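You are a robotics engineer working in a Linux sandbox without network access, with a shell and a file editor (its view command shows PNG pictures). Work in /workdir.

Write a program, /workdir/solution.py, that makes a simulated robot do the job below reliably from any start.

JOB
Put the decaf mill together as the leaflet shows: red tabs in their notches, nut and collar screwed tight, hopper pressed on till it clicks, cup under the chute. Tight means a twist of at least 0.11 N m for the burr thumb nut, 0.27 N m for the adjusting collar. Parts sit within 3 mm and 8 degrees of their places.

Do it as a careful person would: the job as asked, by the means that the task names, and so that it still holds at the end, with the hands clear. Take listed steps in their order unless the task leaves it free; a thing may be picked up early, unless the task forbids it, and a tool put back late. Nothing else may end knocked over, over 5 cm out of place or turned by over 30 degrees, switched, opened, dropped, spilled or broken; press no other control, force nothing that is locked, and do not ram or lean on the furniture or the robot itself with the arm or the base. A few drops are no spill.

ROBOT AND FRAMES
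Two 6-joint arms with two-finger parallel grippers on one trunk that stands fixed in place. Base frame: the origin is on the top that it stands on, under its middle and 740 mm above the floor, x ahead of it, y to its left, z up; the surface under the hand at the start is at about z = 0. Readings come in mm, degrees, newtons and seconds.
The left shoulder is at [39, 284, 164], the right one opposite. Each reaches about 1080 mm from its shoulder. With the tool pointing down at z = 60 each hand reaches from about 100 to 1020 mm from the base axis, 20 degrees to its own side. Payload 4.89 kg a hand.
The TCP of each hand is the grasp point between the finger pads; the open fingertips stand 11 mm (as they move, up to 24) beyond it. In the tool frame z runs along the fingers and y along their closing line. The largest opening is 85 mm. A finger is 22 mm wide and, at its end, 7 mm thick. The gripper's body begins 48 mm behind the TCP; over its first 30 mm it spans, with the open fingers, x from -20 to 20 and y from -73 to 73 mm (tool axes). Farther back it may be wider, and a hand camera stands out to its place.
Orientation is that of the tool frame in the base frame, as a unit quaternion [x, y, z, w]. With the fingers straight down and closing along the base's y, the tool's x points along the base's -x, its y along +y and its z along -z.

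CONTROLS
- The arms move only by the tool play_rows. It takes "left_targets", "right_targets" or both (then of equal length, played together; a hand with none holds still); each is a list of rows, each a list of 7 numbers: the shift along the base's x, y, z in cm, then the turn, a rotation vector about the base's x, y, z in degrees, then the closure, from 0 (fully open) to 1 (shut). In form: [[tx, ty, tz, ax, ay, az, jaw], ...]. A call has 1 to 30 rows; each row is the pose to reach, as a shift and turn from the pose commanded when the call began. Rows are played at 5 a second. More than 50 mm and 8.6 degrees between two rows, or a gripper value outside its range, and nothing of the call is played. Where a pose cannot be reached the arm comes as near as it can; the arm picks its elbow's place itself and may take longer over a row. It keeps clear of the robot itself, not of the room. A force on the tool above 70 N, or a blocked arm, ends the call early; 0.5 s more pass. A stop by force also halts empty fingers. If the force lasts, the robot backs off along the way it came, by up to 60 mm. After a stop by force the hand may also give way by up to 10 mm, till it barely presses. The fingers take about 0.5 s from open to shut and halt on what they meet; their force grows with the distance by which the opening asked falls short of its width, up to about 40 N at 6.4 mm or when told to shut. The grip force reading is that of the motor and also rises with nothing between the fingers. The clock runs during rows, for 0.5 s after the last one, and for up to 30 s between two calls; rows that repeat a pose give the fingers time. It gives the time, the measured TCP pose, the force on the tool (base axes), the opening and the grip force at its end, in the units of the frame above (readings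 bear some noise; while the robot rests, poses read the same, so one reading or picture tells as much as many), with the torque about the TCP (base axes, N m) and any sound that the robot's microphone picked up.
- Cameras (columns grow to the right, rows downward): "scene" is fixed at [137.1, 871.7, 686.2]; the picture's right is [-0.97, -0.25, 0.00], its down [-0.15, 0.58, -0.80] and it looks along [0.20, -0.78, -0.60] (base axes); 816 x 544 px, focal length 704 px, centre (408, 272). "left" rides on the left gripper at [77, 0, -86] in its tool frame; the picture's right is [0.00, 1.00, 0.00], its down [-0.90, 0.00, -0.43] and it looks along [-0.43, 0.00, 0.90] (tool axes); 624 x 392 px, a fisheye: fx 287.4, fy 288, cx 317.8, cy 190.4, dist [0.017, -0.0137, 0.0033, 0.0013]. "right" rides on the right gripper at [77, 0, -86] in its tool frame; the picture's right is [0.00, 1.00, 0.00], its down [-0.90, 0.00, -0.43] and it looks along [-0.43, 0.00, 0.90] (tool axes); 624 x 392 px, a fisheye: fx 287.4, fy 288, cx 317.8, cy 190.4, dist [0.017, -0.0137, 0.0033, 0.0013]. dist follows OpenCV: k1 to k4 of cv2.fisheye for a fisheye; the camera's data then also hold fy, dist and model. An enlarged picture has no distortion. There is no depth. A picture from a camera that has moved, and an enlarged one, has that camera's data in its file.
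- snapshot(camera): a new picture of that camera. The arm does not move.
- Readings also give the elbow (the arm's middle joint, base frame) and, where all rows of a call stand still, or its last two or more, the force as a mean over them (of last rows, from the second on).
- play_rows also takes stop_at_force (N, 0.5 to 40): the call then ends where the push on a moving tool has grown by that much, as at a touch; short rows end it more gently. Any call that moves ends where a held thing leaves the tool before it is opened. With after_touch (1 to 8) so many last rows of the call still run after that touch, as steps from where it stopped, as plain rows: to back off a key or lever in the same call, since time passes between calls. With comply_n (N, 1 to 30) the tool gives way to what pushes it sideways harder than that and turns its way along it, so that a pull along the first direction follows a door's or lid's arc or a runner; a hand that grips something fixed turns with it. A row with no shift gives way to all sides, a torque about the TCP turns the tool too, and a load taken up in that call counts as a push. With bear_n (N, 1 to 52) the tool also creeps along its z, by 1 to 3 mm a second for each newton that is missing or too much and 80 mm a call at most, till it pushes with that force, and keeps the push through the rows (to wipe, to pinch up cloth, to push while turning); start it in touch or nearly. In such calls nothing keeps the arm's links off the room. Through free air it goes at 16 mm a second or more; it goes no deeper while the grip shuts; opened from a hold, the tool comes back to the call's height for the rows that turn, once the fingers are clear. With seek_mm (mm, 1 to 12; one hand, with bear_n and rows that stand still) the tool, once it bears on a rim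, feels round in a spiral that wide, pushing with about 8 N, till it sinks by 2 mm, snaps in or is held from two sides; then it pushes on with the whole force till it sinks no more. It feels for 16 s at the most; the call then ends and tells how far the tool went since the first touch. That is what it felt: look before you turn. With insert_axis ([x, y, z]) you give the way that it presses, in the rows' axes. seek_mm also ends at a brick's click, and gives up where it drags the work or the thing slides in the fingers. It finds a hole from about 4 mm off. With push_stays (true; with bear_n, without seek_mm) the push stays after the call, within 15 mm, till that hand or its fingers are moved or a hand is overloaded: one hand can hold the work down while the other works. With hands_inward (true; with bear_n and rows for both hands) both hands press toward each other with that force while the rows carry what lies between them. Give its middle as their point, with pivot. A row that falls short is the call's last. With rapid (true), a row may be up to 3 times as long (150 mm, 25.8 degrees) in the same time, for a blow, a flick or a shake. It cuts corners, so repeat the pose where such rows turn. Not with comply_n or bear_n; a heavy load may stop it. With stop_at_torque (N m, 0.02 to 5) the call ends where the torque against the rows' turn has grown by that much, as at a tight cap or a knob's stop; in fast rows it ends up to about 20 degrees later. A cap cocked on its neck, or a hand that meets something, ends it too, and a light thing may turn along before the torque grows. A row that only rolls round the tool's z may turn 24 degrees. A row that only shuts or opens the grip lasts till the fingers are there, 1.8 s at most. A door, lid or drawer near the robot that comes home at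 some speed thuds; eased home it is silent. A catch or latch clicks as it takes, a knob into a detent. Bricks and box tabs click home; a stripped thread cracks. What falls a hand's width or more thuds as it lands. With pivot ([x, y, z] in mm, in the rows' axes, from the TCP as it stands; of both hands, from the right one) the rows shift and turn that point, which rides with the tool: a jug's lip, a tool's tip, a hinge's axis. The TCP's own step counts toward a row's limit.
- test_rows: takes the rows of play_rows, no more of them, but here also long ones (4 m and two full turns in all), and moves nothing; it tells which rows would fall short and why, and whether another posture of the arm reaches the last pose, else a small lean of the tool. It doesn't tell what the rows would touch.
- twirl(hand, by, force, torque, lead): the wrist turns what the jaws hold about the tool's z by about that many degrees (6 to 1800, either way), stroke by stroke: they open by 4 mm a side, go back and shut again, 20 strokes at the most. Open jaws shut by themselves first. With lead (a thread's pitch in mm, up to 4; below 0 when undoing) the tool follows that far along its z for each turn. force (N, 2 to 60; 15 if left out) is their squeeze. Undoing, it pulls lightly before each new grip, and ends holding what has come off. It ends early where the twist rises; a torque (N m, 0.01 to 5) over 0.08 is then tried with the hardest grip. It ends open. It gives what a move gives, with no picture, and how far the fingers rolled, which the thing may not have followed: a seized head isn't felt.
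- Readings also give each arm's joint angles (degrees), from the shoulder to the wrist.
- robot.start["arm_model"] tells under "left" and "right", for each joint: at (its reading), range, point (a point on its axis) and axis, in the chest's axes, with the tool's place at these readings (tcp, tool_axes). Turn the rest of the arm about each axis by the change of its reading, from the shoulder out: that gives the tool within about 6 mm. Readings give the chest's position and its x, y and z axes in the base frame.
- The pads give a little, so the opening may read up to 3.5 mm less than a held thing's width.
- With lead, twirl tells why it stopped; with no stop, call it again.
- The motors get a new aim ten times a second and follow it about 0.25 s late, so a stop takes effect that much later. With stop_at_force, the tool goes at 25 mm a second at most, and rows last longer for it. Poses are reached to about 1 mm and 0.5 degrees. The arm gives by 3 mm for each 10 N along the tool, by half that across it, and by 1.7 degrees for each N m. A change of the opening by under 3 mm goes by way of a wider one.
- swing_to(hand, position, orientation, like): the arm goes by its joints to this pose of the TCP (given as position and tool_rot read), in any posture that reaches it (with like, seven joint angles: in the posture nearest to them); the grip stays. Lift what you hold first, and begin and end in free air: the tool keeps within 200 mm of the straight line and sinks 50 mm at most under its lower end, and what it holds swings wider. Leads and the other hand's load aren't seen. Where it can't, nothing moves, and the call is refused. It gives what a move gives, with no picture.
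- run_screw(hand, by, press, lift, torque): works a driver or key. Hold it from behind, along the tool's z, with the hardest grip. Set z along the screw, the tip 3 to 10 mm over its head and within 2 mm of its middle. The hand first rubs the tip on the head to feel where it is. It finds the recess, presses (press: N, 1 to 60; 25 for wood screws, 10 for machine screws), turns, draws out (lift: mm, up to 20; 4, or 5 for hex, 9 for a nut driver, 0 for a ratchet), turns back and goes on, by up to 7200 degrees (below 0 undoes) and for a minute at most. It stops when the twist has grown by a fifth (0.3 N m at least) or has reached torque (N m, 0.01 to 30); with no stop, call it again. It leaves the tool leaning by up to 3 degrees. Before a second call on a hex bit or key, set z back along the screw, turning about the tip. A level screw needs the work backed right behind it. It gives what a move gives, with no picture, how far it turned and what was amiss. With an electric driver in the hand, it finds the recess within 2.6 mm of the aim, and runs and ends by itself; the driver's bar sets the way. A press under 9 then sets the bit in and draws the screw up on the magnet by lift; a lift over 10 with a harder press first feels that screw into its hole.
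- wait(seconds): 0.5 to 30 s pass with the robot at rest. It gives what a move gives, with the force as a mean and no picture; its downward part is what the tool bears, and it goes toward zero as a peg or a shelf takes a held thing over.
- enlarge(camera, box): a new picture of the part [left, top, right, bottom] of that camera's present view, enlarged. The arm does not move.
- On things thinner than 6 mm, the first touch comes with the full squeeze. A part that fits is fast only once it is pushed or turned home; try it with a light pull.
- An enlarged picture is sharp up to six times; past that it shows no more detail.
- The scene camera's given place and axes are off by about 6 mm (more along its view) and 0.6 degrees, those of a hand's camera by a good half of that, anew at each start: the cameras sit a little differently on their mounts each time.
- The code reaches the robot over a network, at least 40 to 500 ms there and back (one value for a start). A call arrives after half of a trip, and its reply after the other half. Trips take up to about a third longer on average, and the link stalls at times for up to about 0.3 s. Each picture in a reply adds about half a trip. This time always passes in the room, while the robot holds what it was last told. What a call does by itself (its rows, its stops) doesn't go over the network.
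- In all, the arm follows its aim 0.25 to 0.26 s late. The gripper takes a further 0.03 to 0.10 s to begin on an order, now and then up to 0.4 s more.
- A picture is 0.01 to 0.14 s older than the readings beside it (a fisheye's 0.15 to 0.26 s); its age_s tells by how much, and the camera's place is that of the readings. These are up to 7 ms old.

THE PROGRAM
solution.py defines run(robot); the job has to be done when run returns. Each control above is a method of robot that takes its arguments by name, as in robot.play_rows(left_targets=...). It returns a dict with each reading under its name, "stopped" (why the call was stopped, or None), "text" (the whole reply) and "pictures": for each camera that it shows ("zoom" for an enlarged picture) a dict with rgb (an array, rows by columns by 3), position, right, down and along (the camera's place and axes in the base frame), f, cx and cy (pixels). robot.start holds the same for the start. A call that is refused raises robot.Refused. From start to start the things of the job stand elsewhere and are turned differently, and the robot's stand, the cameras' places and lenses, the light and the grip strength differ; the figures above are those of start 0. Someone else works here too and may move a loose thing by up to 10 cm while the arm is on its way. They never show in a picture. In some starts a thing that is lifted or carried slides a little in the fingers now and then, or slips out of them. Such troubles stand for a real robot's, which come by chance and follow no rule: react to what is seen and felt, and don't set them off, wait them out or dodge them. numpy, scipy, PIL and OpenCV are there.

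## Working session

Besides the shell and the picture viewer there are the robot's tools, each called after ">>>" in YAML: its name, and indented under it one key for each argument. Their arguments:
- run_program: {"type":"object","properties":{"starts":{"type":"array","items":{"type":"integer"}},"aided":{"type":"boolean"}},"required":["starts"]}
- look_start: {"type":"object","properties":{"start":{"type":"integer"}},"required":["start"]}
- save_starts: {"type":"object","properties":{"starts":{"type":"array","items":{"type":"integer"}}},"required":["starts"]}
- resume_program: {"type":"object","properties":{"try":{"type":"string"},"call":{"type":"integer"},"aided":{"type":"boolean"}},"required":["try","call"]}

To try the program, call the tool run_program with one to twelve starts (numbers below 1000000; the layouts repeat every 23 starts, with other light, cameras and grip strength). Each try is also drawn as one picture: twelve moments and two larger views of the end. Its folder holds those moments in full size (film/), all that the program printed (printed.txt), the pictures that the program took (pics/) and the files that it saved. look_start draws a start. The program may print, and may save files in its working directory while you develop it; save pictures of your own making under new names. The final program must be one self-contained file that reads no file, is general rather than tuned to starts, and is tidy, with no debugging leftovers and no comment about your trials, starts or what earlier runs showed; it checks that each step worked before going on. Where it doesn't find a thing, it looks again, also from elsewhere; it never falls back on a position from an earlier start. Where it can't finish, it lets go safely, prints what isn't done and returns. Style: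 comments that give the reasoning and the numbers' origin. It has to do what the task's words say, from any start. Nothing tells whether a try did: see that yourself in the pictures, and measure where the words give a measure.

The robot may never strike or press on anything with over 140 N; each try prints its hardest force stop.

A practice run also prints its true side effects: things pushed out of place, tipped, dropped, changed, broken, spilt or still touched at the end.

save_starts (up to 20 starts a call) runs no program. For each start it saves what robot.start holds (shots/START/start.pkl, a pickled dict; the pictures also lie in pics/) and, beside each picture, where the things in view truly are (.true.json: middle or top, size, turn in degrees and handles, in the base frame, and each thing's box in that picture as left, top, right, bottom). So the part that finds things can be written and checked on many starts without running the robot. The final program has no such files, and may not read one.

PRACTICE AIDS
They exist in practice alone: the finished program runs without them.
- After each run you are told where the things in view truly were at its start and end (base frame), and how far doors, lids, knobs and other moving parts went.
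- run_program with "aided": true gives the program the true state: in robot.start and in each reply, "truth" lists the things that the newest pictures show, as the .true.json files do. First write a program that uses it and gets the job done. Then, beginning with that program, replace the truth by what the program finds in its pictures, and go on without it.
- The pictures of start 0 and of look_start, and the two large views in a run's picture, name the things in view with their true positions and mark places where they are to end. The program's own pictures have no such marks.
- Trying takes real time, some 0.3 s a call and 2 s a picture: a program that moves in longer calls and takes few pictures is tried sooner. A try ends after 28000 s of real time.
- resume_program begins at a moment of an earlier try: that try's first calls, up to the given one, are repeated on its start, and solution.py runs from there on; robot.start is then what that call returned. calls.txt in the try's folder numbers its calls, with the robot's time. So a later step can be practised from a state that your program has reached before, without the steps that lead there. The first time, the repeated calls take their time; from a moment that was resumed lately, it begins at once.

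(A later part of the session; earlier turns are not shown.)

```bash
cd /workdir && cat src/4_kinematics.py src/5_rig.py
```

```text
# ---------------------------------------------------------------------------------------------
# The arms' geometry. The robot keeps clear of itself but not of the room, so paths are checked
# here. Lengths are those of robot.start["arm_model"]; the right arm mirrors the left one.
# Joints: base, shoulder, elbow, three of the wrist.
# ---------------------------------------------------------------------------------------------

BASE = np.array([60.0, 420.0, 164.0])
UPPER_ARM, FOREARM, WRIST, HAND = 425.0, 392.0, 100.0, 242.0
UPPER_ARM_SIDE, FOREARM_SIDE, WRIST_SIDE = 138.0, 7.0, 134.0  # offsets from the base axis
MIRROR = {"left": np.array([1.0, 1, 1]), "right": np.array([1.0, -1, 1])}
# The joints' ranges less 5 degrees; the middle wrist joint also keeps off its singular 0.
LOWEST = np.array([-165.0, -90, 12, -61, 18, -170])
HIGHEST = np.array([165.0, 107, 159, 268, 162, 170])


def links(joints):
    """For rows of joint angles of a left arm: its sideways axis, joint centres and tool frames."""
    q = np.radians(np.atleast_2d(joints)).T[:, :, None]
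    ahead = np.cos(q[0]) * X - np.sin(q[0]) * Y
    side = np.sin(q[0]) * X + np.cos(q[0]) * Y

    def leaning(a):
        return np.sin(a) * ahead + np.cos(a) * Z

    elbow = BASE + UPPER_ARM * leaning(q[1])
    wrist = elbow + FOREARM * leaning(q[1] + q[2])
    pitch = q[1] + q[2] - q[3] + np.pi / 2
    neck = leaning(pitch)
    palm = wrist - WRIST_SIDE * side + WRIST * neck
    z = np.sin(q[4]) * leaning(pitch + np.pi / 2) - np.cos(q[4]) * side
    x = -np.cos(q[5]) * neck + np.sin(q[5]) * np.cross(z, neck)
    return side, elbow, wrist, palm, palm + HAND * z, np.stack([x, np.cross(z, x), z], axis=-1)


def tool_at(hand, joints):
    place, axes = (part[0] for part in links(joints)[-2:])
    flip = MIRROR[hand]
    return Pose(place * flip, flip[:, None] * axes * flip)


def joints_for(hand, tool):
    """Joint angles for a tool pose, in the posture that the arms start in; None if out of reach."""
    flip = MIRROR[hand]
    x, _, z = (flip[:, None] * tool.R * flip).T
    palm = tool.p * flip - HAND * z - BASE
    out = np.hypot(palm[0], palm[1])
    if out < WRIST_SIDE + 5:
        return None
    pan = np.arctan2(palm[1], palm[0]) + np.arcsin(WRIST_SIDE / out)
    ahead, side = np.array([np.cos(pan), np.sin(pan), 0]), np.array([-np.sin(pan), np.cos(pan), 0])
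    neck = unit(np.cross(z, side))
    r, h = (palm - WRIST * neck) @ ahead, (palm - WRIST * neck) @ Z
    cosine = (r * r + h * h - UPPER_ARM ** 2 - FOREARM ** 2) / (2 * UPPER_ARM * FOREARM)
    if abs(cosine) > 1:
        return None
    bend = np.arccos(cosine)
    lean = np.arctan2(r, h) - np.arctan2(FOREARM * np.sin(bend), UPPER_ARM + FOREARM * cosine)
    pitch = np.arctan2(neck @ ahead, neck @ Z)
    q = np.degrees([-pan, lean, bend, lean + bend - pitch + np.pi / 2, np.arccos(np.clip(-z @ side, -1, 1)),
                    np.arctan2(x @ np.cross(z, neck), -x @ neck)])
    q[0], q[3] = wrap(q[0]), wrap(q[3] - 104) + 104
    return q if np.all((q >= LOWEST) & (q <= HIGHEST)) else None


def hand_balls(gap):
    """Balls (x, y, z, radius) in the tool frame that fill the gripper and its camera."""
    tip, inner = tip_reach(gap), gap / 2
    balls = [(0, 0, -140, 41), (0, 0, -112, 40), (78, 0, -92, 23), (50, 0, -108, 14), (-36, 0, -100, 22),
             (0, 0, -68, 21)]
    for s in (-1, 1):
        balls += [(x, s * (inner + 3.5), tip - z, 3.6) for x in (-7.5, 0, 7.5) for z in (3.5, 10, 18)]
        balls += [(x, s * (inner + 7), tip - z, 7.2) for x in (-4, 4) for z in (13, 24, 34)]
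        balls += [(x, s * (inner + 8), tip - 46, 11) for x in (-9, 9)]
        balls += [(0, s * (inner + 19), tip - 50, 13), (0, s * (47 + gap / 8), tip - 72, 15),
                  (0, s * (52 + gap / 12), -84, 15), (0, s * 22, -72, 22)]
    return np.array(balls, float)


def arm_balls(hand, joints, carried):
    """Balls that fill the arm: centres (rows of joints, balls, 3), radii, and each one's link.

    Links: 0 shoulder, 1 upper arm, 2 elbow and forearm, 3 wrist, 4 what the tool frame carries."""
    side, elbow, wrist, palm, tcp, axes = links(joints)
    base, z = BASE + 0 * side, axes[:, :, 2]
    neck = wrist - WRIST_SIDE * side
    rods = ((0, base - 120 * Z, base + 10 * Z, 64, 4),
            (0, base - 40 * side, base - 150 * side, 63, 4),
            (1, base - UPPER_ARM_SIDE * side, elbow - UPPER_ARM_SIDE * side, 56, 10),
            (2, elbow - 150 * side, elbow - 10 * side, 63, 4),
            (2, elbow - FOREARM_SIDE * side, wrist - FOREARM_SIDE * side, 45, 10),
            (3, wrist + 12 * side, neck, 44, 4),
            (3, neck - 0.2 * (palm - neck), palm, 44, 4),
            (3, palm - 20 * z, palm + 70 * z, 43, 3))
    centres = [a[:, None] + (b - a)[:, None] * np.linspace(0, 1, n)[:, None] for _, a, b, _, n in rods]
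    centres.append(tcp[:, None] + np.einsum("nij,bj->nbi", axes, carried[:, :3] * MIRROR[hand]))
    radii = np.concatenate([[r] * n for *_, r, n in rods] + [carried[:, 3]])
    link = np.concatenate([[k] * n for k, *_, n in rods] + [[4] * len(carried)])
    return np.concatenate(centres, axis=1) * MIRROR[hand], radii, link


class Block:
    """An obstacle: a box between two corners, or with `round` the cylinder that fits in it."""

    def __init__(self, pose, low, high, round=False):
        self.local = (pose @ Pose(np.add(low, high) / 2)).inverse()
        self.half, self.round = np.subtract(high, low) / 2, round

    def distance(self, points):
        q = np.abs(self.local(points))
        if self.round:
            q = np.stack([np.hypot(q[..., 0], q[..., 1]), q[..., 2]], axis=-1)
        q = q - self.half[-q.shape[-1]:]
        return np.linalg.norm(np.maximum(q, 0), axis=-1) + np.minimum(q.max(axis=-1), 0)


# The camera mast on the trunk: foot, bracket, leaning pole and head.
MAST = [Block(Pose(), (-52, -52, 0), (52, 52, 95), round=True),
        Block(Pose(), (-105, -29, 85), (70, 29, 116)),
        Block(Pose((5, 0, 110), turn(-12.5 * Y)), (-22, -22, 0), (22, 22, 720), round=True),
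        Block(Pose(), (-200, -70, 780), (-60, 70, 950))]
FEET = [Block(Pose((60, side * 420, 0)), (-76, -76, 0), (76, 76, 40), round=True) for side in (-1, 1)]


class Rig:
    """The robot's controls, in poses of the base frame, with paths kept clear of the room."""

    ROOMY = 14  # mm kept from everything on the way; long moves end up to 3 mm off

    def __init__(self, robot):
        self.robot, self.now = robot, robot.start
        self.jaw = {hand: float(np.clip(1 - self.gap(hand) / 85, 0, 1)) for hand in HANDS}
        self.load = {hand: np.zeros((0, 4)) for hand in HANDS}  # balls that fill a held part
        self.room = {}  # name: list of Blocks
        self.floor = 0.0  # the wrist and hand stay above this height
        self.mounts = {hand: Pose() for hand in HANDS}  # true camera, seen from the stated one
        self.lens = {hand: robot.start["pictures"][hand] for hand in HANDS}
        self.camera = {hand: self.tool(hand).inverse() @ camera_pose(self.lens[hand]) for hand in HANDS}
        self.random = np.random.default_rng(0)

    # --- readings

    def tool(self, hand):
        return Pose(self.now[hand + "_position"], Rotation.from_quat(self.now[hand + "_tool_rot"]).as_matrix())

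    def joints(self, hand):
        return np.delete(np.array(self.now[hand + "_joint angles"], float), 2)  # the third is a dummy

    def gap(self, hand):
        return float(self.now[hand + "_finger_gap"])

    def force(self, hand):
        return np.array(self.now[hand + "_force"], float)

    def call(self, control, **arguments):
        self.now = getattr(self.robot, control)(**arguments)
        return self.now

    def steady_force(self, hand, seconds=0.5):
        self.call("wait", seconds=seconds)
        return self.force(hand)

    # --- pictures

    def aiming(self, hand, point, R, distance, row=0.0):
        """The tool pose that has `point` on the camera's axis, or `row` degrees above it."""
        camera = self.camera[hand]
        return Pose(point - R @ camera(distance * (turn(row * X) @ Z)), R)

    def enlarge(self, hand, box):
        box = np.clip(np.round(box), 0, [624, 392, 624, 392]).astype(int).tolist()
        data = self.robot.enlarge(camera=hand, box=box)["pictures"]["zoom"]
        # The camera's pose is given with more digits than the tool's, so take the tool's from it.
        return Picture(data, hand, self.mounts, camera_pose(data) @ self.camera[hand].inverse(), self.gap(hand))

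    def photo(self, hand, point, radius):
        """An enlarged picture of the ball of this radius round a point."""
        q = (self.tool(hand) @ self.camera[hand] @ self.mounts[hand]).inverse()(point)
        lens = self.lens[hand]
        off_axis = np.arctan2(np.hypot(q[0], q[1]), q[2])  # the fisheye is equidistant to 1 %
        middle = np.array([lens["cx"], lens["cy"]]) + lens["f"] * off_axis * unit(q[:2])
        half = np.clip(lens["f"] * np.arctan(radius / norm(q)), 48, 150)  # 48: no more detail below
        middle = np.clip(middle, half, np.array([624, 392]) - half)
        return self.enlarge(hand, np.concatenate([middle - half, middle + half]))

    # --- moves

    def play(self, hand, poses, opening=None, **options):
        """Run through tool poses; gives the reason for a stop, or None."""
        if opening is not None:
            self.jaw[hand] = float(np.clip(1 - opening / 85, 0, 1))
        start = self.tool(hand)
        for first in range(0, len(poses), 30):
            rows = [np.concatenate([(pose.p - start.p) / 10, turn_of(pose.R @ start.R.T), [self.jaw[hand]]]).tolist()
                    for pose in poses[first:first + 30]]
            if self.call("play_rows", **{hand + "_targets": rows}, **options)["stopped"]:
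                return self.now["stopped"]
            start = poses[first + len(rows) - 1]
        return None

    def line(self, hand, goal, step=20.0, degrees=6.0, **options):
        """Go straight to a pose, `step` mm or `degrees` a row (rows are 0.2 s)."""
        start = self.tool(hand)
        count = int(np.ceil(max(norm(goal.p - start.p) / step, norm(turn_of(goal.R @ start.R.T)) / degrees, 1)))
        return self.play(hand, [start.toward(goal, k / count) for k in range(1, count + 1)], **options)

    def settle(self, hand, goal, within=0.5, tries=6):
        """The joints stick by about a millimetre, so correct by the readings till near enough."""
        for attempt in range(tries):
            tool = self.tool(hand)
            off = (goal.p - tool.p) @ goal.R
            if norm(off * [1, 1, 0.6]) < within and norm(turn_of(goal.R @ tool.R.T)) < 0.5:
                return
            self.line(hand, tool.toward(goal, 0.75 if attempt else 1.0), step=4)

    def grip(self, hand, opening):
        self.play(hand, [self.tool(hand)], opening)

    # --- paths

    def fence(self, ahead):
        """Keep the arms short of a wall ahead, and on the right within 250 mm of the arm's base."""
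        self.room["walls"] = [Block(Pose(), (ahead, -3000, -100), (3000, 3000, 3000)),
                              Block(Pose(), (-3000, -3000, -100), (3000, -670, 3000))]

    def carried(self, hand, gap=None):
        return np.vstack([hand_balls(self.gap(hand) if gap is None else gap), self.load[hand]])

    def clearance(self, hand, joints, carried=None, ignore=(), partner=True, floor=None):
        """For rows of joint angles, the least distance (mm) to the room, the robot and itself."""
        carried = self.carried(hand) if carried is None else carried
        centres, radii, link = arm_balls(hand, joints, carried)
        least = self._apart(centres, radii, link >= 3, centres, radii, link <= 1)
        least = np.minimum(least, self._apart(centres, radii, link == 4, centres, radii, link == 2))
        if partner:
            second = arm_balls(other(hand), self.joints(other(hand)), self.carried(other(hand)))
            least = np.minimum(least, self._apart(centres, radii, link >= 0, *second[:2], second[2] >= 0))
        lowest = (centres[:, link > 1, 2] - radii[link > 1]).min(axis=1)
        least = np.minimum(least, lowest - (self.floor if floor is None else floor))
        moving, size = centres[:, link > 0], radii[link > 0]
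        for block in MAST + FEET + [b for name, blocks in self.room.items() if name not in ignore for b in blocks]:
            least = np.minimum(least, (block.distance(moving) - size).min(axis=1))
        # Rows can only steer the arm while its wrist is well ahead of the base's axis.
        side, _, _, palm = links(joints)[:4]
        return np.minimum(least, np.sum((palm - BASE) * np.cross(side, Z), axis=1) - 70)

    @staticmethod
    def _apart(a, size_a, of_a, b, size_b, of_b):
        a, b = a[:, of_a], b[:, of_b]
        squares = (a * a).sum(-1)[:, :, None] + (b * b).sum(-1)[:, None] - 2 * a @ b.transpose(0, 2, 1)
        return (np.sqrt(np.maximum(squares, 0)) - size_a[of_a][:, None] - size_b[of_b]).min(axis=(1, 2))

    def rate(self, hand, tools, **conditions):
        """The clearance of each tool pose; far below zero for those out of reach."""
        found = [joints_for(hand, tool) for tool in tools]
        reached = [k for k, q in enumerate(found) if q is not None]
        least = np.full(len(tools), -999.0)
        for first in range(0, len(reached), 200):
            batch = reached[first:first + 200]
            least[batch] = self.clearance(hand, np.array([found[k] for k in batch]), **conditions)
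        return least

    def find_path(self, hand, goal):
        """Joint waypoints to `goal`: direct, else over the top, else by two growing trees."""
        start = self.joints(hand)
        near_ends = np.minimum(self.clearance(hand, np.array([start, goal])), self.ROOMY) - 1

        def free(a, b):
            way = np.linspace(a, b, int(np.abs(b - a) @ [1, 1, 0.8, 0.4, 0.4, 0.15] / 1.2) + 2)
            # Near an end that is itself tight, ask for no more room than that end has.
            needed = [room + 0.7 * np.abs(way - end)[:, :5].max(axis=1) for room, end in zip(near_ends, (start, goal))]
            return bool(np.all(self.clearance(hand, way) >= np.minimum(np.minimum(*needed), self.ROOMY - 1)))

        def raised(joints, height):
            tool = tool_at(hand, joints)
            high = joints_for(hand, tool.shifted(Z * max(height - tool.p[2], 0)))
            return joints if high is None else high

        def shortened(path):
            short = [path[0]]
            while len(path) > 1:
                path = path[next(k for k in range(len(path) - 1, 0, -1) if k == 1 or free(path[0], path[k])):]
                short.append(path[0])
            return short

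        for height in (0, 150, 240, 330, 420):
            path = [start, raised(start, height), raised(goal, height), goal]
            if all(free(a, b) for a, b in zip(path, path[1:])):
                return shortened(path)
        trees = [[[start]], [[goal]]]  # each entry is a whole path from its root
        low = np.maximum(np.minimum(start, goal) - [50, 50, 50, 70, 25, 40], LOWEST)
        high = np.minimum(np.maximum(start, goal) + [50, 30, 30, 50, 25, 40], HIGHEST)
        for k in range(700):
            target = self.random.uniform(low, high)
            branch = min(trees[k % 2], key=lambda path: norm(path[-1] - target))
            target = branch[-1] + (target - branch[-1]) * min(1, self.random.uniform(10, 60) / norm(target - branch[-1]))
            if free(branch[-1], target):
                trees[k % 2].append(branch + [target])
                facing = min(trees[1 - k % 2], key=lambda path: norm(path[-1] - target))
                if free(facing[-1], target):
                    path = branch + [target] + facing[::-1]
                    return shortened(path[::-1] if k % 2 else path)
        raise Trouble(f"no clear path for the {hand} arm")

    def follow(self, hand, path, speed):
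        """Play joint waypoints as rows of at most `speed` mm, easing in and out of each leg."""
        poses, true_start = [], self.tool(hand)
        for a, b in zip(path, path[1:]):
            fine = [tool_at(hand, q) for q in np.linspace(a, b, 25)]
            effort = np.cumsum([0] + [max(norm(v.p - u.p) / speed, norm(turn_of(v.R @ u.R.T)) / 7.5,
                                          np.abs(b - a)[:4].max() / 24 / 7.0, 1e-6) for u, v in zip(fine, fine[1:])])
            count = int(np.ceil(effort[-1])) + 1
            strides = np.array([0.5] + [1] * (count - 2) + [0.5])
            shares = np.interp(np.cumsum(strides) / strides.sum() * effort[-1], effort, np.linspace(0, 1, 25))
            poses += [tool_at(hand, a + share * (b - a)) for share in shares]
        slip = true_start.p - tool_at(hand, path[0]).p  # the joints read to 0.1 degree only
        stopped = self.play(hand, [pose.shifted(slip) for pose in poses])
        if stopped or norm(self.tool(hand).p - poses[-1].p) > 12:
            raise Trouble(f"the {hand} arm did not get where it was sent ({stopped})")

    def make_way(self, hand, tools, carried=None):
        """Park the other arm, by the smallest move, where it leaves these tool poses free."""
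        idle = other(hand)
        wanted = [q for q in (joints_for(hand, tool) for tool in tools) if q is not None]
        centres, radii, _ = arm_balls(hand, np.array(wanted), self.carried(hand) if carried is None else carried)
        centres, radii = centres.reshape(1, -1, 3), np.tile(radii, len(wanted))

        def room_left(joints):
            balls, size, link = arm_balls(idle, joints, self.carried(idle))
            return self._apart(balls, size, link >= 0, centres, radii, radii > 0)

        present = self.joints(idle)
        enough = min(60, 0.8 * min(np.hypot(*(centres[0] - BASE * MIRROR[idle])[:, :2].T) - radii - 64))
        if room_left(present)[0] >= enough:
            return
        # Postures with the tool pointing down: an easy one, a drawn-in one and two upright ones.
        parks = np.array([(pan, lean, bend, lean + bend, 90, np.clip(present[5], -90, 90))
                          for pan in range(-150, 151, 15) for lean, bend in ((-15, 95), (-35, 105), (-25, 60), (-5, 25))],
                         float)
        parks = parks[self.clearance(idle, parks) > 30]
        left = np.array([room_left(park)[0] for park in parks])
        cost = np.abs(parks - present) @ [1, 0.5, 0.5, 0, 0, 0] + 20 * np.maximum(enough - left, 0)
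        for park in parks[np.argsort(cost)[:3]]:
            try:
                return self.follow(idle, self.find_path(idle, park), 42)
            except Trouble:
                continue
        raise Trouble(f"the {idle} arm cannot get out of the way")

    def travel(self, hand, goal, then=()):
        """Go to a tool pose by a clear path; `then` are poses that are to be free afterwards."""
        joints = joints_for(hand, goal)
        if joints is None:
            raise Trouble(f"a pose is out of the {hand} arm's reach")
        self.make_way(hand, [goal, *then])
        self.follow(hand, self.find_path(hand, joints), 30 if len(self.load[hand]) else 42)
```

```bash
cd /workdir && cat src/6_scene.py dev/j1.py dev/harness.py dev/build.sh
```

```text
# ---------------------------------------------------------------------------------------------
# The scene: where things are, and the looking that finds it out.
# ---------------------------------------------------------------------------------------------

STANDING = directions((0, 12, 24), 13)  # on the edge of a board a part leans by up to 30 degrees
ANY_WAY = directions((0, 25, 70, 92, 115, 155, 180), 28)


def upright(yaw):
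    """The tool pointing down, rolled by `yaw` about the vertical."""
    return turn(yaw * Z) @ DOWN


def corners(pose, box):
    return pose(list(itertools.product(*zip(*box))))


def drum(pose, radius, height):
    return Block(pose, (-radius, -radius, 0), (radius, radius, height), round=True)


class Scene:
    CRUISE = 95  # height of all travel: the tallest loose part, askew on a board, reaches 88

    def __init__(self, rig):
        self.rig = rig
        self.at = {}  # name: pose of the foot of each loose part
        self.fitted = []  # names of the parts that are in their places
        self.mill, self.leaflet, self.boards = None, None, []
        self.calibrated = set()
        self.table_tone = {}  # hand: the bare table as that camera sees it
        # Till the room has been seen, the hands go no lower and no farther ahead than they start.
        starts = np.array([rig.tool(hand).p for hand in HANDS])
        rig.floor = starts[:, 2].min() - 30
        rig.fence(starts[:, 0].max() + 70)

    # --- bookkeeping

    def note(self, name, pose):
        self.at[name] = pose
        self.rig.room[name] = [drum(pose, PARTS[name].shape.radius, PARTS[name].shape.height)]

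    def forget(self, name):
        self.at.pop(name, None)
        self.rig.room.pop(name, None)

    def note_mill(self, pose):
        self.mill = Pose(pose.p * [1, 1, 0], turn(heading(pose.R[:, 0]) * Z))
        self.rig.room["mill"] = [Block(self.mill, *box) for box in (PLATE, BODY, CHUTE)]
        self.rig.room["stack"] = [drum(self.mill, 28, 136), drum(self.mill, 4, 167)] + [
            drum(self.place_of(name), PARTS[name].shape.radius, PARTS[name].shape.height) for name in self.fitted]

    def place_of(self, name):
        return self.mill @ Pose((HOLDER * (name == "cup"), 0, PARTS[name].seat))

    def top(self):
        return max([167] + [PARTS[name].seat + PARTS[name].shape.height for name in self.fitted])

    def slabs(self):
        """The flat things that a part can stand on, the table first."""
        return ([Block(Pose(), (-2000, -2000, -500), (2000, 2000, 0))]
                + [Block(board, *BOARD_BOX) for board in self.boards] + [Block(self.mill, *PLATE)])

    def on_ground(self, places):
        """The places, each at the height of what lies under it."""
        level = places * [1, 1, 0]
        heights = [np.where(slab.distance(level + Z) < 0, 2 * slab.half[2], 0) for slab in self.slabs()[1:]]
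        return level + np.max(heights, axis=0)[:, None] * Z

    # --- the whole table

    def overview(self, shift):
        """Eight pictures that cover the table from the robot's feet to the wall, most of it from
        two sides; the robot itself is blanked in them."""
        rig, pictures = self.rig, []
        ball = unit(corners(Pose(), ((-1, -1, -1), (1, 1, 1))).tolist() + [*np.eye(3), *-np.eye(3)])
        for hand, x, pitch in (("left", 440, -5), ("right", 440, -5), ("right", 300, 20), ("left", 300, 20)):
            rig.grip(hand, 85) if rig.gap(hand) < 70 else None
            rig.travel(hand, Pose(np.add((x, 170, 380), shift) * MIRROR[hand], turn(pitch * Y) @ DOWN))
            for left in (98, 298):
                picture = rig.enlarge(hand, (left, 0, left + 240, 240))
                for block in MAST[:3] + FEET:
                    picture.blank(corners(block.local.inverse(), block.half * [[-0.8, -0.8, -1], [0.8, 0.8, 1]]))
                for box in finger_boxes(picture.gap):
                    picture.blank(corners(picture.tool, box))
                for arm in HANDS:
                    centres, radii, link = arm_balls(arm, rig.joints(arm), hand_balls(85))
                    for centre, radius in itertools.compress(zip(centres[0], radii), (link < 3) | (arm != hand)):
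                        picture.blank(centre + 0.9 * radius * ball)
                pictures.append(picture)
        return pictures

    def survey(self, wanted):
        """Find all that there is, from other places too if the mill or the wanted part is missing."""
        for shift in ((0, 0, 0), (-40, 90, 20), (-60, -80, 40)):
            pictures = self.overview(shift)
            if self.find_leaflet(pictures) and self.find_mill(pictures, (330, 0, 0), (300, 420)):
                self.find_boards(pictures)
                for hand in set(HANDS) - self.calibrated:
                    self.calibrate(hand)
                self.find_parts(pictures, wanted)
                if wanted in self.at or self.find_on_mill(wanted):
                    return
        missing = "leaflet" if self.leaflet is None else "mill" if self.mill is None else PARTS[wanted].title
        raise Trouble(f"the {missing} is nowhere to be seen")

    def find_leaflet(self, pictures):
        places = grid((480, 100, 0), (220, 400), 8)
        score, pose = best_places(pictures, LEAFLET, spun(range(-12, 13, 3)), places, 5)[0]
        if score > 0.35:
            self.leaflet = pose
            self.rig.room["leaflet"] = [Block(pose @ FACE, *FACE_BOX)]
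            self.rig.fence(pose.p[0] + 205)  # the easel is 195 deep, and the wall is behind it
        return self.leaflet is not None

    def find_mill(self, pictures, middle, reach):
        """The round seat gives the place, whichever way the mill is turned; its outline the turn."""
        whole = mill_shape(self.fitted, outline=True)
        spots = best_places(pictures, mill_shape(self.fitted), [Pose()], grid(middle, reach, 4), 2.5, count=2)
        score, pose = max((best_places(pictures, whole, spun(range(0, 360, 5)), grid(spot.p, 4, 4), 3)[0]
                           for _, spot in spots), key=lambda match: match[0])
        if score > 0.33:
            self.note_mill(fit(pictures, whole, pose, [5, 5, 0.1, 0.01, 0.01, 4], (4, 2, 1)).pose)
            self.rig.floor = self.CRUISE
        return score > 0.33

    def find_boards(self, pictures):
        matches = best_places(pictures, BOARD, spun(range(-12, 13, 3)), grid((330, 0, 0), (240, 440), 8), 5, 2, 180)
        self.boards = [fit(pictures, BOARD, pose, [8, 8, 0.1, 0.01, 0.01, 3], (8, 4, 2)).pose
                       for score, pose in matches if score > 0.45]

    def likeness(self, pictures, name):
        """A bonus for searches: how far (0 to 0.6) the pictures show the part's colour at each place."""
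        part = PARTS[name]

        def bonus(R, places):
            total, seen = 0, 0.3
            for picture in pictures:
                pixels = picture.project(places[:, None] + part.skin @ R.T)[0]
                shown = sample(picture.open, pixels) * np.all((pixels > 0) & (pixels < picture.size), axis=-1)
                off = (tone(sample(picture.rgb, pixels)) - self.table_tone[picture.hand] - part.tone) / part.tone_spread
                total += np.mean(shown * np.exp(-0.5 * np.sum(off ** 2, axis=-1)), axis=1)
                seen += shown.mean(axis=1)
            return 0.6 * total / seen
        return bonus

    def find_parts(self, pictures, wanted):
        for picture in pictures:
            picture.blank(corners(self.leaflet @ FACE, ((0, -210, 0), (305, 210, 0))))
            for box in (BODY, CHUTE, ((-30, -30, 125), (30, 30, self.top() - 20))):
                picture.blank(corners(self.mill, box))
        places = self.on_ground(grid((290, 0, 0), (360, 520), 4))
        bare = places[places[:, 2] == 0][::7]
        for hand in HANDS:
            self.table_tone[hand] = np.median(np.vstack([
                tone(picture.colours(bare[picture.shows(bare) & (sample(picture.open, picture.project(bare)[0]) > 0)]))
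                for picture in pictures if picture.hand == hand]), axis=0)
        matches = []
        for name, part in PARTS.items():
            self.forget(name)
            if name not in self.fitted:
                axes = ANY_WAY if name == wanted and self.mishaps else [Z]
                bonus = self.likeness(pictures, name)
                for _, pose in best_places(pictures, part.shape, [part.shape.resting(axis) for axis in axes],
                                           places, 2.5, 4, 30, bonus):
                    near = [turned for turned in directions((0, 15, 30, 90, 180), 17) if angle(turned, pose.axis) < 35]
                    local = grid(pose(part.middle) * [1, 1, 0], 6, 2)
                    matches.append((name, *best_places(
                        pictures, part.shape, [part.shape.resting(axis) for axis in near + [pose.axis]],
                        np.vstack([local, local + 8 * Z, self.on_ground(local)]), 1.5, bonus=bonus)[0]))
        self.matches = matches
        # The surest matches go first, and no two parts can be in one place.
        for name, score, pose in sorted(matches, key=lambda match: -match[1]):
            taken = any(norm((pose(PARTS[name].middle) - place(PARTS[rival].middle))[:2])
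                        < 0.7 * (PARTS[name].shape.radius + PARTS[rival].shape.radius) for rival, place in self.at.items())
            if score > 0.55 and name not in self.at and not taken:
                self.note(name, pose)
def upright(yaw):
    """The tool pointing down, rolled by `yaw` about the vertical."""
    return turn(yaw * Z) @ DOWN


LEAN={'cup':18}
class Job:
    def __init__(self, robot):
        self.rig = Rig(robot)
        self.at = {}  # name: pose of the foot of each thing that stands on the table
        self.fitted = []  # parts on the mill
        self.calibrated = set()

    def note(self, name, pose):
        self.at[name] = pose
        if name == "mill":
            blocks = [Block(pose, *box) for box in (PLATE, BODY, CHUTE)]
            blocks += [Block(pose, (-r, -r, 100), (r, r, z), round=True) for r, z in ((28, 136), (4, 167))]
            blocks += [self.block(part, self.place_of(part)) for part in self.fitted]
        else:
            blocks = [self.block(name, pose)]
        self.rig.room[name] = blocks

    @staticmethod
    def block(name, pose):
        shape = PARTS[name].shape
        return Block(pose, (-shape.radius, -shape.radius, 0), (shape.radius, shape.radius, shape.height), round=True)

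    def place_of(self, name):
        return self.at["mill"] @ Pose((HOLDER * (name == "cup"), 0, PARTS[name].seat))

    def stack(self):
        return [(PARTS[name].shape, self.place_of(name)) for name in self.fitted]

    def effort(self, hand, tools):
        present = self.rig.joints(hand)
        found = [joints_for(hand, tool) for tool in tools]
        return np.array([999 if q is None else np.abs(q - present) @ [1, 1, 1, 0.5, 0.5, 0.3] for q in found])

    def calibrate(self, hand):
        rig, mill = self.rig, self.at["mill"]
        point, fits = mill(148 * Z), []
        yaws = np.arange(-180, 180, 30)
        base = [rig.aiming(hand, point, upright(y), 185) for y in yaws]
        good = yaws[rig.rate(hand, base, partner=False) > 20]
        q6 = np.array([joints_for(hand, rig.aiming(hand, point, upright(y), 185))[5] for y in good])
        picks = [good[np.argmin(np.abs(q6 - want))] for want in (0, 100, -100)]
        views = [(picks[0], 25, 230), (picks[0], 0, 170), (picks[1], 0, 200), (picks[2], 0, 200), (picks[0], -20, 190)]
        for yaw, pitch, distance in views:
            tool = rig.aiming(hand, point, upright(yaw) @ turn(pitch * Y), distance)
            if rig.rate(hand, [tool], partner=False)[0] < 15:
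                print('skip view', yaw, pitch)
                continue
            rig.travel(hand, tool)
            picture = rig.photo(hand, point, 42)
            rough = slide(picture, SEAT, mill, 10, ways=picture.eye.R.T[:2])[0]
            fits.append(fit([picture], SEAT, rough, [3, 3, 3, 0.01, 0.01, 0.01], (1.5, 1, 0.6)))
        fits[0].pose = Pose(fits[0].pose.p * [1, 1, 0], fits[0].pose.R)
        pose = calibrate(fits, [10, 10, 0.5, 0.01, 0.01, 0.01])
        final = fit([f.matches[0].picture for f in fits], SEAT, pose, [2, 2, 1, 0.01, 0.01, 3], (1, 0.6))
        print('calib', hand, [round(f.support, 2) for f in fits], round(final.support, 2), pose.p, heading(final.pose.R[:, 0]), rig.mounts[hand].p, turn_of(rig.mounts[hand].R))
        self.note("mill", final.pose)
        KEEP.extend(('mill', 'calib', f.matches[0].picture, final.pose) for f in fits)
        self.calibrated.add(hand)

    def grasp_pose(self, name, yaw):
        part, pose = PARTS[name], self.at[name]
        R = swing(Z, pose.axis) @ upright(yaw) @ turn(-LEAN.get(name, 0) * Y)
        return Pose(pose((part.tips + 10) * Z) - R[:, 2] * (tip_reach(part.width) - 10), R)

    def opening_for(self, name):
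        return min(PARTS[name].width + 13, 85)

    def plan_grasp(self, name, hands=HANDS, keep=None):
        rig, part = self.rig, PARTS[name]
        balls = hand_balls(self.opening_for(name))
        yaws, best = np.arange(-180, 180, 15), (-np.inf, None, None)
        grasps = [self.grasp_pose(name, yaw) for yaw in yaws]
        for hand in hands:
            room = np.min([rig.rate(hand, [g.shifted(rise * self.at[name].axis) for g in grasps], carried=balls, ignore=(name,),
                                    partner=False, floor=-50) for rise in (0, 20, 45, 75)], axis=0)
            lowest = np.array([(g(balls[:, :3])[:, 2] - balls[:, 3]).min() for g in grasps])
            roll = np.array([abs(q[5]) if (q := joints_for(hand, g)) is not None else 0 for g in grasps])
            score = np.minimum(room, 16) + 4 * np.minimum(lowest - 2, 0) - roll / 60
            score += 3 * np.tanh(self.at[name].p[1] * MIRROR[hand][1] / 100)
            if keep is not None:
                score += 3 * (yaws == keep)
            if score.max() > best[0]:
                best = score.max(), hand, yaws[score.argmax()], room[score.argmax()], lowest[score.argmax()]
        print('grasp', name, best[1], *np.round([best[0], *best[2:]], 1))
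        return best[1:3]

    def look_at_part(self, hand, name, pictures):
        part, pose = PARTS[name], self.at[name]
        picture = self.rig.photo(hand, pose(Z * part.shape.height / 2), np.hypot(part.shape.radius, part.shape.height / 2) + 12)
        pictures.append(picture)
        rough = slide(picture, part.shape, pose, 7 if len(pictures) == 1 else 3)[0]
        found = fit(pictures, part.shape, rough, [5, 5, 1 if len(pictures) == 1 else 3, 5, 5, 0.01])
        print(' look', name, found.pose.p, round(angle(found.pose.axis, Z), 1), 'sup', round(found.support, 2))
        pose = found.pose
        if angle(pose.axis, Z) < 4:
            pose = pose.turned(swing(pose.axis, Z), pose(Z * part.shape.height / 2))
        self.note(name, pose)
        KEEP.append((name, 'table', picture, found.pose))

    def pick(self, name):
        rig, part = self.rig, PARTS[name]
        hand, yaw = self.plan_grasp(name)
        if hand not in self.calibrated:
            self.calibrate(hand)
        pictures, middle = [], self.at[name](Z * part.shape.height / 2)
        turns = [(t, d) for t in (-120, -90, -60, 60, 90, 120) for d in (185, 240)]
        views = [rig.aiming(hand, middle, upright(yaw + t), d) for t, d in turns]
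        score = np.minimum(rig.rate(hand, views, partner=False), 20) - self.effort(hand, views) / 30 - np.array([d / 30 + abs(abs(t) - 90) / 30 for t, d in turns])
        rig.grip(hand, self.opening_for(name))
        rig.travel(hand, views[score.argmax()])
        self.look_at_part(hand, name, pictures)
        hand, yaw = self.plan_grasp(name, [hand], yaw)
        rise = part.shape.height - part.tips + 30
        grasp = self.grasp_pose(name, yaw)
        rig.travel(hand, grasp.shifted(rise * self.at[name].axis), [grasp])
        self.look_at_part(hand, name, pictures)
        grasp = self.grasp_pose(name, yaw)
        above = grasp.shifted((rise - 22) * self.at[name].axis)
        rig.line(hand, above, step=8)
        rig.settle(hand, above, 0.7)
        stopped = rig.line(hand, grasp, step=4, stop_at_force=5)
        rig.settle(hand, grasp, 0.6, 3)
        rig.grip(hand, 0)
        held = rig.tool(hand).inverse() @ self.at[name]
        print(' shut', stopped, rig.gap(hand), held.p, rig.force(hand))
        held = Pose(held.p * [1, 0, 1], held.R)
        rig.line(hand, grasp.shifted(60 * Z), step=12)
        del rig.room[name], self.at[name]
        self.load(hand, name, held)
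        return hand, held

    def load(self, hand, name, held):
        shape = PARTS[name].shape
        size = min(shape.radius, shape.height / 2, 12)
        ring = [((shape.radius - size) * np.cos(a), (shape.radius - size) * np.sin(a), z)
                for a in np.linspace(0, 2 * np.pi, 10, endpoint=False) for z in (size, shape.height - size)]
        self.rig.load[hand] = np.column_stack([held(ring), np.full(len(ring), size * 1.3)])

    def look_in_hand(self, hand, name, held):
        rig, shape = self.rig, PARTS[name].shape
        picture = rig.photo(hand, (rig.tool(hand) @ held)(Z * shape.height / 2), np.hypot(shape.radius, shape.height / 2) + 8)
        tool = picture.tool
        found = fit([picture], shape, tool @ held, [1, 1, 1, 2, 2, 0.01], (1.5, 1, 0.6))
        seen = tool.inverse() @ found.pose
        print(' in hand', name, held.p, '->', seen.p, seen.axis, 'sup', round(found.support, 2), 'gap', rig.gap(hand))
        KEEP.append((name, 'hand', picture, found.pose))
        return seen

    def look_at_mill(self, hand):
        mill = self.at["mill"]
        picture = self.rig.photo(hand, mill(145 * Z), 42)
        found = fit([picture], SEAT, slide(picture, SEAT, mill, 5, self.stack())[0], [5, 5, 0.3, 0.01, 0.01, 0.3], (1.2, 0.6), self.stack())
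        print(' mill', found.pose.p, heading(found.pose.R[:, 0]), 'sup', round(found.support, 2))
        KEEP.append(('mill', tuple(self.fitted), picture, found.pose))
        self.note("mill", found.pose)

    def top(self):
        return max([167] + [PARTS[n].seat + PARTS[n].shape.height for n in self.fitted])

    def present(self, hand, name, held):
        """Bring the part over the mill; gives the tool's turn and the part's pose in the hand."""
        rig = self.rig
        spins = (0, 180) if name == "ring" else np.arange(-180, 180, 15)

        def tool_for(spin, height):
            return self.at["mill"] @ Pose(height * Z, turn(spin * Z)) @ held.inverse()

        hovers = [tool_for(spin, self.top() + 25) for spin in spins]
        views = [h.shifted(-55 * h.R[:, 0] + 15 * Z) for h in hovers]
        room = np.minimum(rig.rate(hand, hovers, partner=False), rig.rate(hand, views, partner=False))
        roll = np.array([abs(q[5]) if (q := joints_for(hand, g)) is not None else 0 for g in hovers])
        best = np.argmax(np.minimum(room, 16) - roll / 30)
        spin = spins[best]
        rig.travel(hand, views[best], [hovers[best]])
        self.look_at_mill(hand)
        rig.line(hand, tool_for(spin, self.top() + 25), step=15)
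        held = self.look_in_hand(hand, name, held)
        return (lambda height: tool_for(spin, height)), held

    def show(self, hand, what):
        n = self.rig.now
        print(' ', what, (n['stopped'] or '')[:60], 'p', self.rig.tool(hand).p - self.at['mill'].p, 'F', n[hand + '_force'], 'T', n[hand + '_torque'], 'gap', n[hand + '_finger_gap'])

    def lower(self, hand, name, held, **k):
        rig, part = self.rig, PARTS[name]
        tool_for, held = self.present(hand, name, held, **k)
        foot = lambda: (self.at['mill'].inverse() @ rig.tool(hand) @ held).p
        rig.line(hand, tool_for(part.entry + 4), step=8)
        rig.settle(hand, tool_for(part.entry + 3), 0.4)
        print('  foot', foot())
        rig.play(hand, [rig.tool(hand)] * int(min(30, 10 + (part.entry - part.seat) / 2.5)), bear_n=7)
        self.show(hand, 'borne'); print('  foot', foot(), rig.now['clock'], extra(rig), tr(rig, part.title))
        return tool_for, held

    def let_go(self, hand, name):
        rig = self.rig
        rig.grip(hand, min(rig.gap(hand) + 8, 85))
        tool = rig.tool(hand)
        rig.load[hand] = np.zeros((0, 4))
        self.fitted.append(name)
        rig.line(hand, Pose([tool.p[0], tool.p[1], self.top() + 24 + 22], tool.R), step=10)
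        self.note("mill", self.at["mill"])
        KEEP.append((name, 'on', rig.photo(hand, self.at['mill'](Z * (self.top() - 20)), 55), self.place_of(name)))


import pickle,os,json,glob,sys,time
np.set_printoptions(precision=2,suppress=True,linewidth=170)
KEEP=[]
SHORT={'decaf mill':'mill','grounds sweeper':'sweeper','cone burr':'cone','burr thumb nut':'nut','ring burr':'ring','adjusting collar':'collar','hopper seal':'seal','small hopper':'hopper','small hopper lid':'lid','grounds cup':'cup','mill leaflet':'leaflet','mill parts board':'b1','mill fittings board':'b2'}
def start_number(): return int(os.getcwd().split('_start')[1].split('_')[0])
def truth_of(n):
    T={}
    for f in glob.glob(f'/workdir/shots/{n%23}/pics/*.true.json'):
        for t in json.load(open(f))['things']:
            if t['name'] in SHORT: T[SHORT[t['name']]]=t
    return T
def flat(o):
    if isinstance(o,Pose): return ('P',o.p,o.R)
    if isinstance(o,Block): return ('B',flat(o.local),o.half,o.round)
    if isinstance(o,dict): return {k:flat(v) for k,v in o.items() if k!='rgb'}
    if isinstance(o,list): return [flat(v) for v in o]
    if isinstance(o,tuple): return ('T',[flat(v) for v in o])
    return o
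def unflat(o):
    if isinstance(o,tuple):
        if o[0]=='P': return Pose(o[1],o[2])
        if o[0]=='T': return tuple(unflat(v) for v in o[1])
        b=Block.__new__(Block); b.local,b.half,b.round=unflat(o[1]),o[2],o[3]; return b
    if isinstance(o,dict): return {k:unflat(v) for k,v in o.items()}
    if isinstance(o,list): return [unflat(v) for v in o]
    return o
class Counting:
    def __init__(s,robot,n=0): s.r,s.n,s.start=robot,n,robot.start
    def __getattr__(s,k):
        f=getattr(s.r,k)
        def g(**a):
            s.n+=1; return f(**a)
        return g
def checkpoint(job,tag,**extra):
    job.rig.call('wait',seconds=.5)
    print(f'== {tag}: call {job.rig.robot.n} t={job.rig.now["clock"]}')
    pickle.dump(flat(dict(job={k:v for k,v in vars(job).items() if k!='rig'},rig={k:v for k,v in vars(job.rig).items() if k not in('robot','now','random')},n=job.rig.robot.n,extra=extra)),open(f'cp_{tag}.pkl','wb'))
    dump()
def dump():
    pickle.dump([(n,w,dict(rgb=p.rgb,position=p.stated.p,right=p.stated.R[:,0],down=p.stated.R[:,1],along=p.stated.R[:,2],f=p.f,cx=p.centre[0]+.5,cy=p.centre[1]+.5),p.hand,flat(p.mounts),flat(p.tool),p.gap,flat(q)) for n,w,p,q in KEEP],open('keep.pkl','wb'))
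def restore(robot,path):
    d=unflat(pickle.load(open(path,'rb'))); job=Job.__new__(Job); vars(job).update(d['job']); rig=job.rig=Rig.__new__(Rig); vars(rig).update(d['rig'])
    rig.robot=Counting(robot,d['n']); rig.now=robot.start; rig.random=np.random.default_rng(0); return job,d['extra']
def true_survey(job):
    T=truth_of(start_number()); O=Pose(); L=T['leaflet']['centre']
    job.rig.room['walls']=[Block(O,(L[0]+112,-2000,-100),(2000,2000,3000)),Block(O,(-2000,-2000,-100),(2000,-670,3000))]
    job.rig.room['leaflet']=[Block(Pose([L[0],L[1],0]),(-100+k*25,-215,0),(100,215,35*k+35)) for k in range(8)]
    m=T['mill']; job.note('mill',Pose([*m['centre'][:2],0],turn((m['yaw']-90)*Z))@Pose([-34,0,0]))
    for n,p in PARTS.items():
        if n not in T: continue
        t=T[n]; job.note(n,Pose([*t['centre'][:2],t['foot_top_z'][0]],turn((t['yaw']+90)*Z)))
def tr(rig,key): return [(t['centre'],t['yaw'],t['tilt']) for t in rig.now.get('truth',[]) if key==t['name']]
def extra(rig): return [l for l in rig.now['text'].split('\n') if not l.startswith(('left','right','chest','clock','truth'))]
#!/bin/bash
cd /workdir; for f in src/[1-7]*.py "$@"; do cat $f; done > solution.py; python3 -m py_compile solution.py
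```

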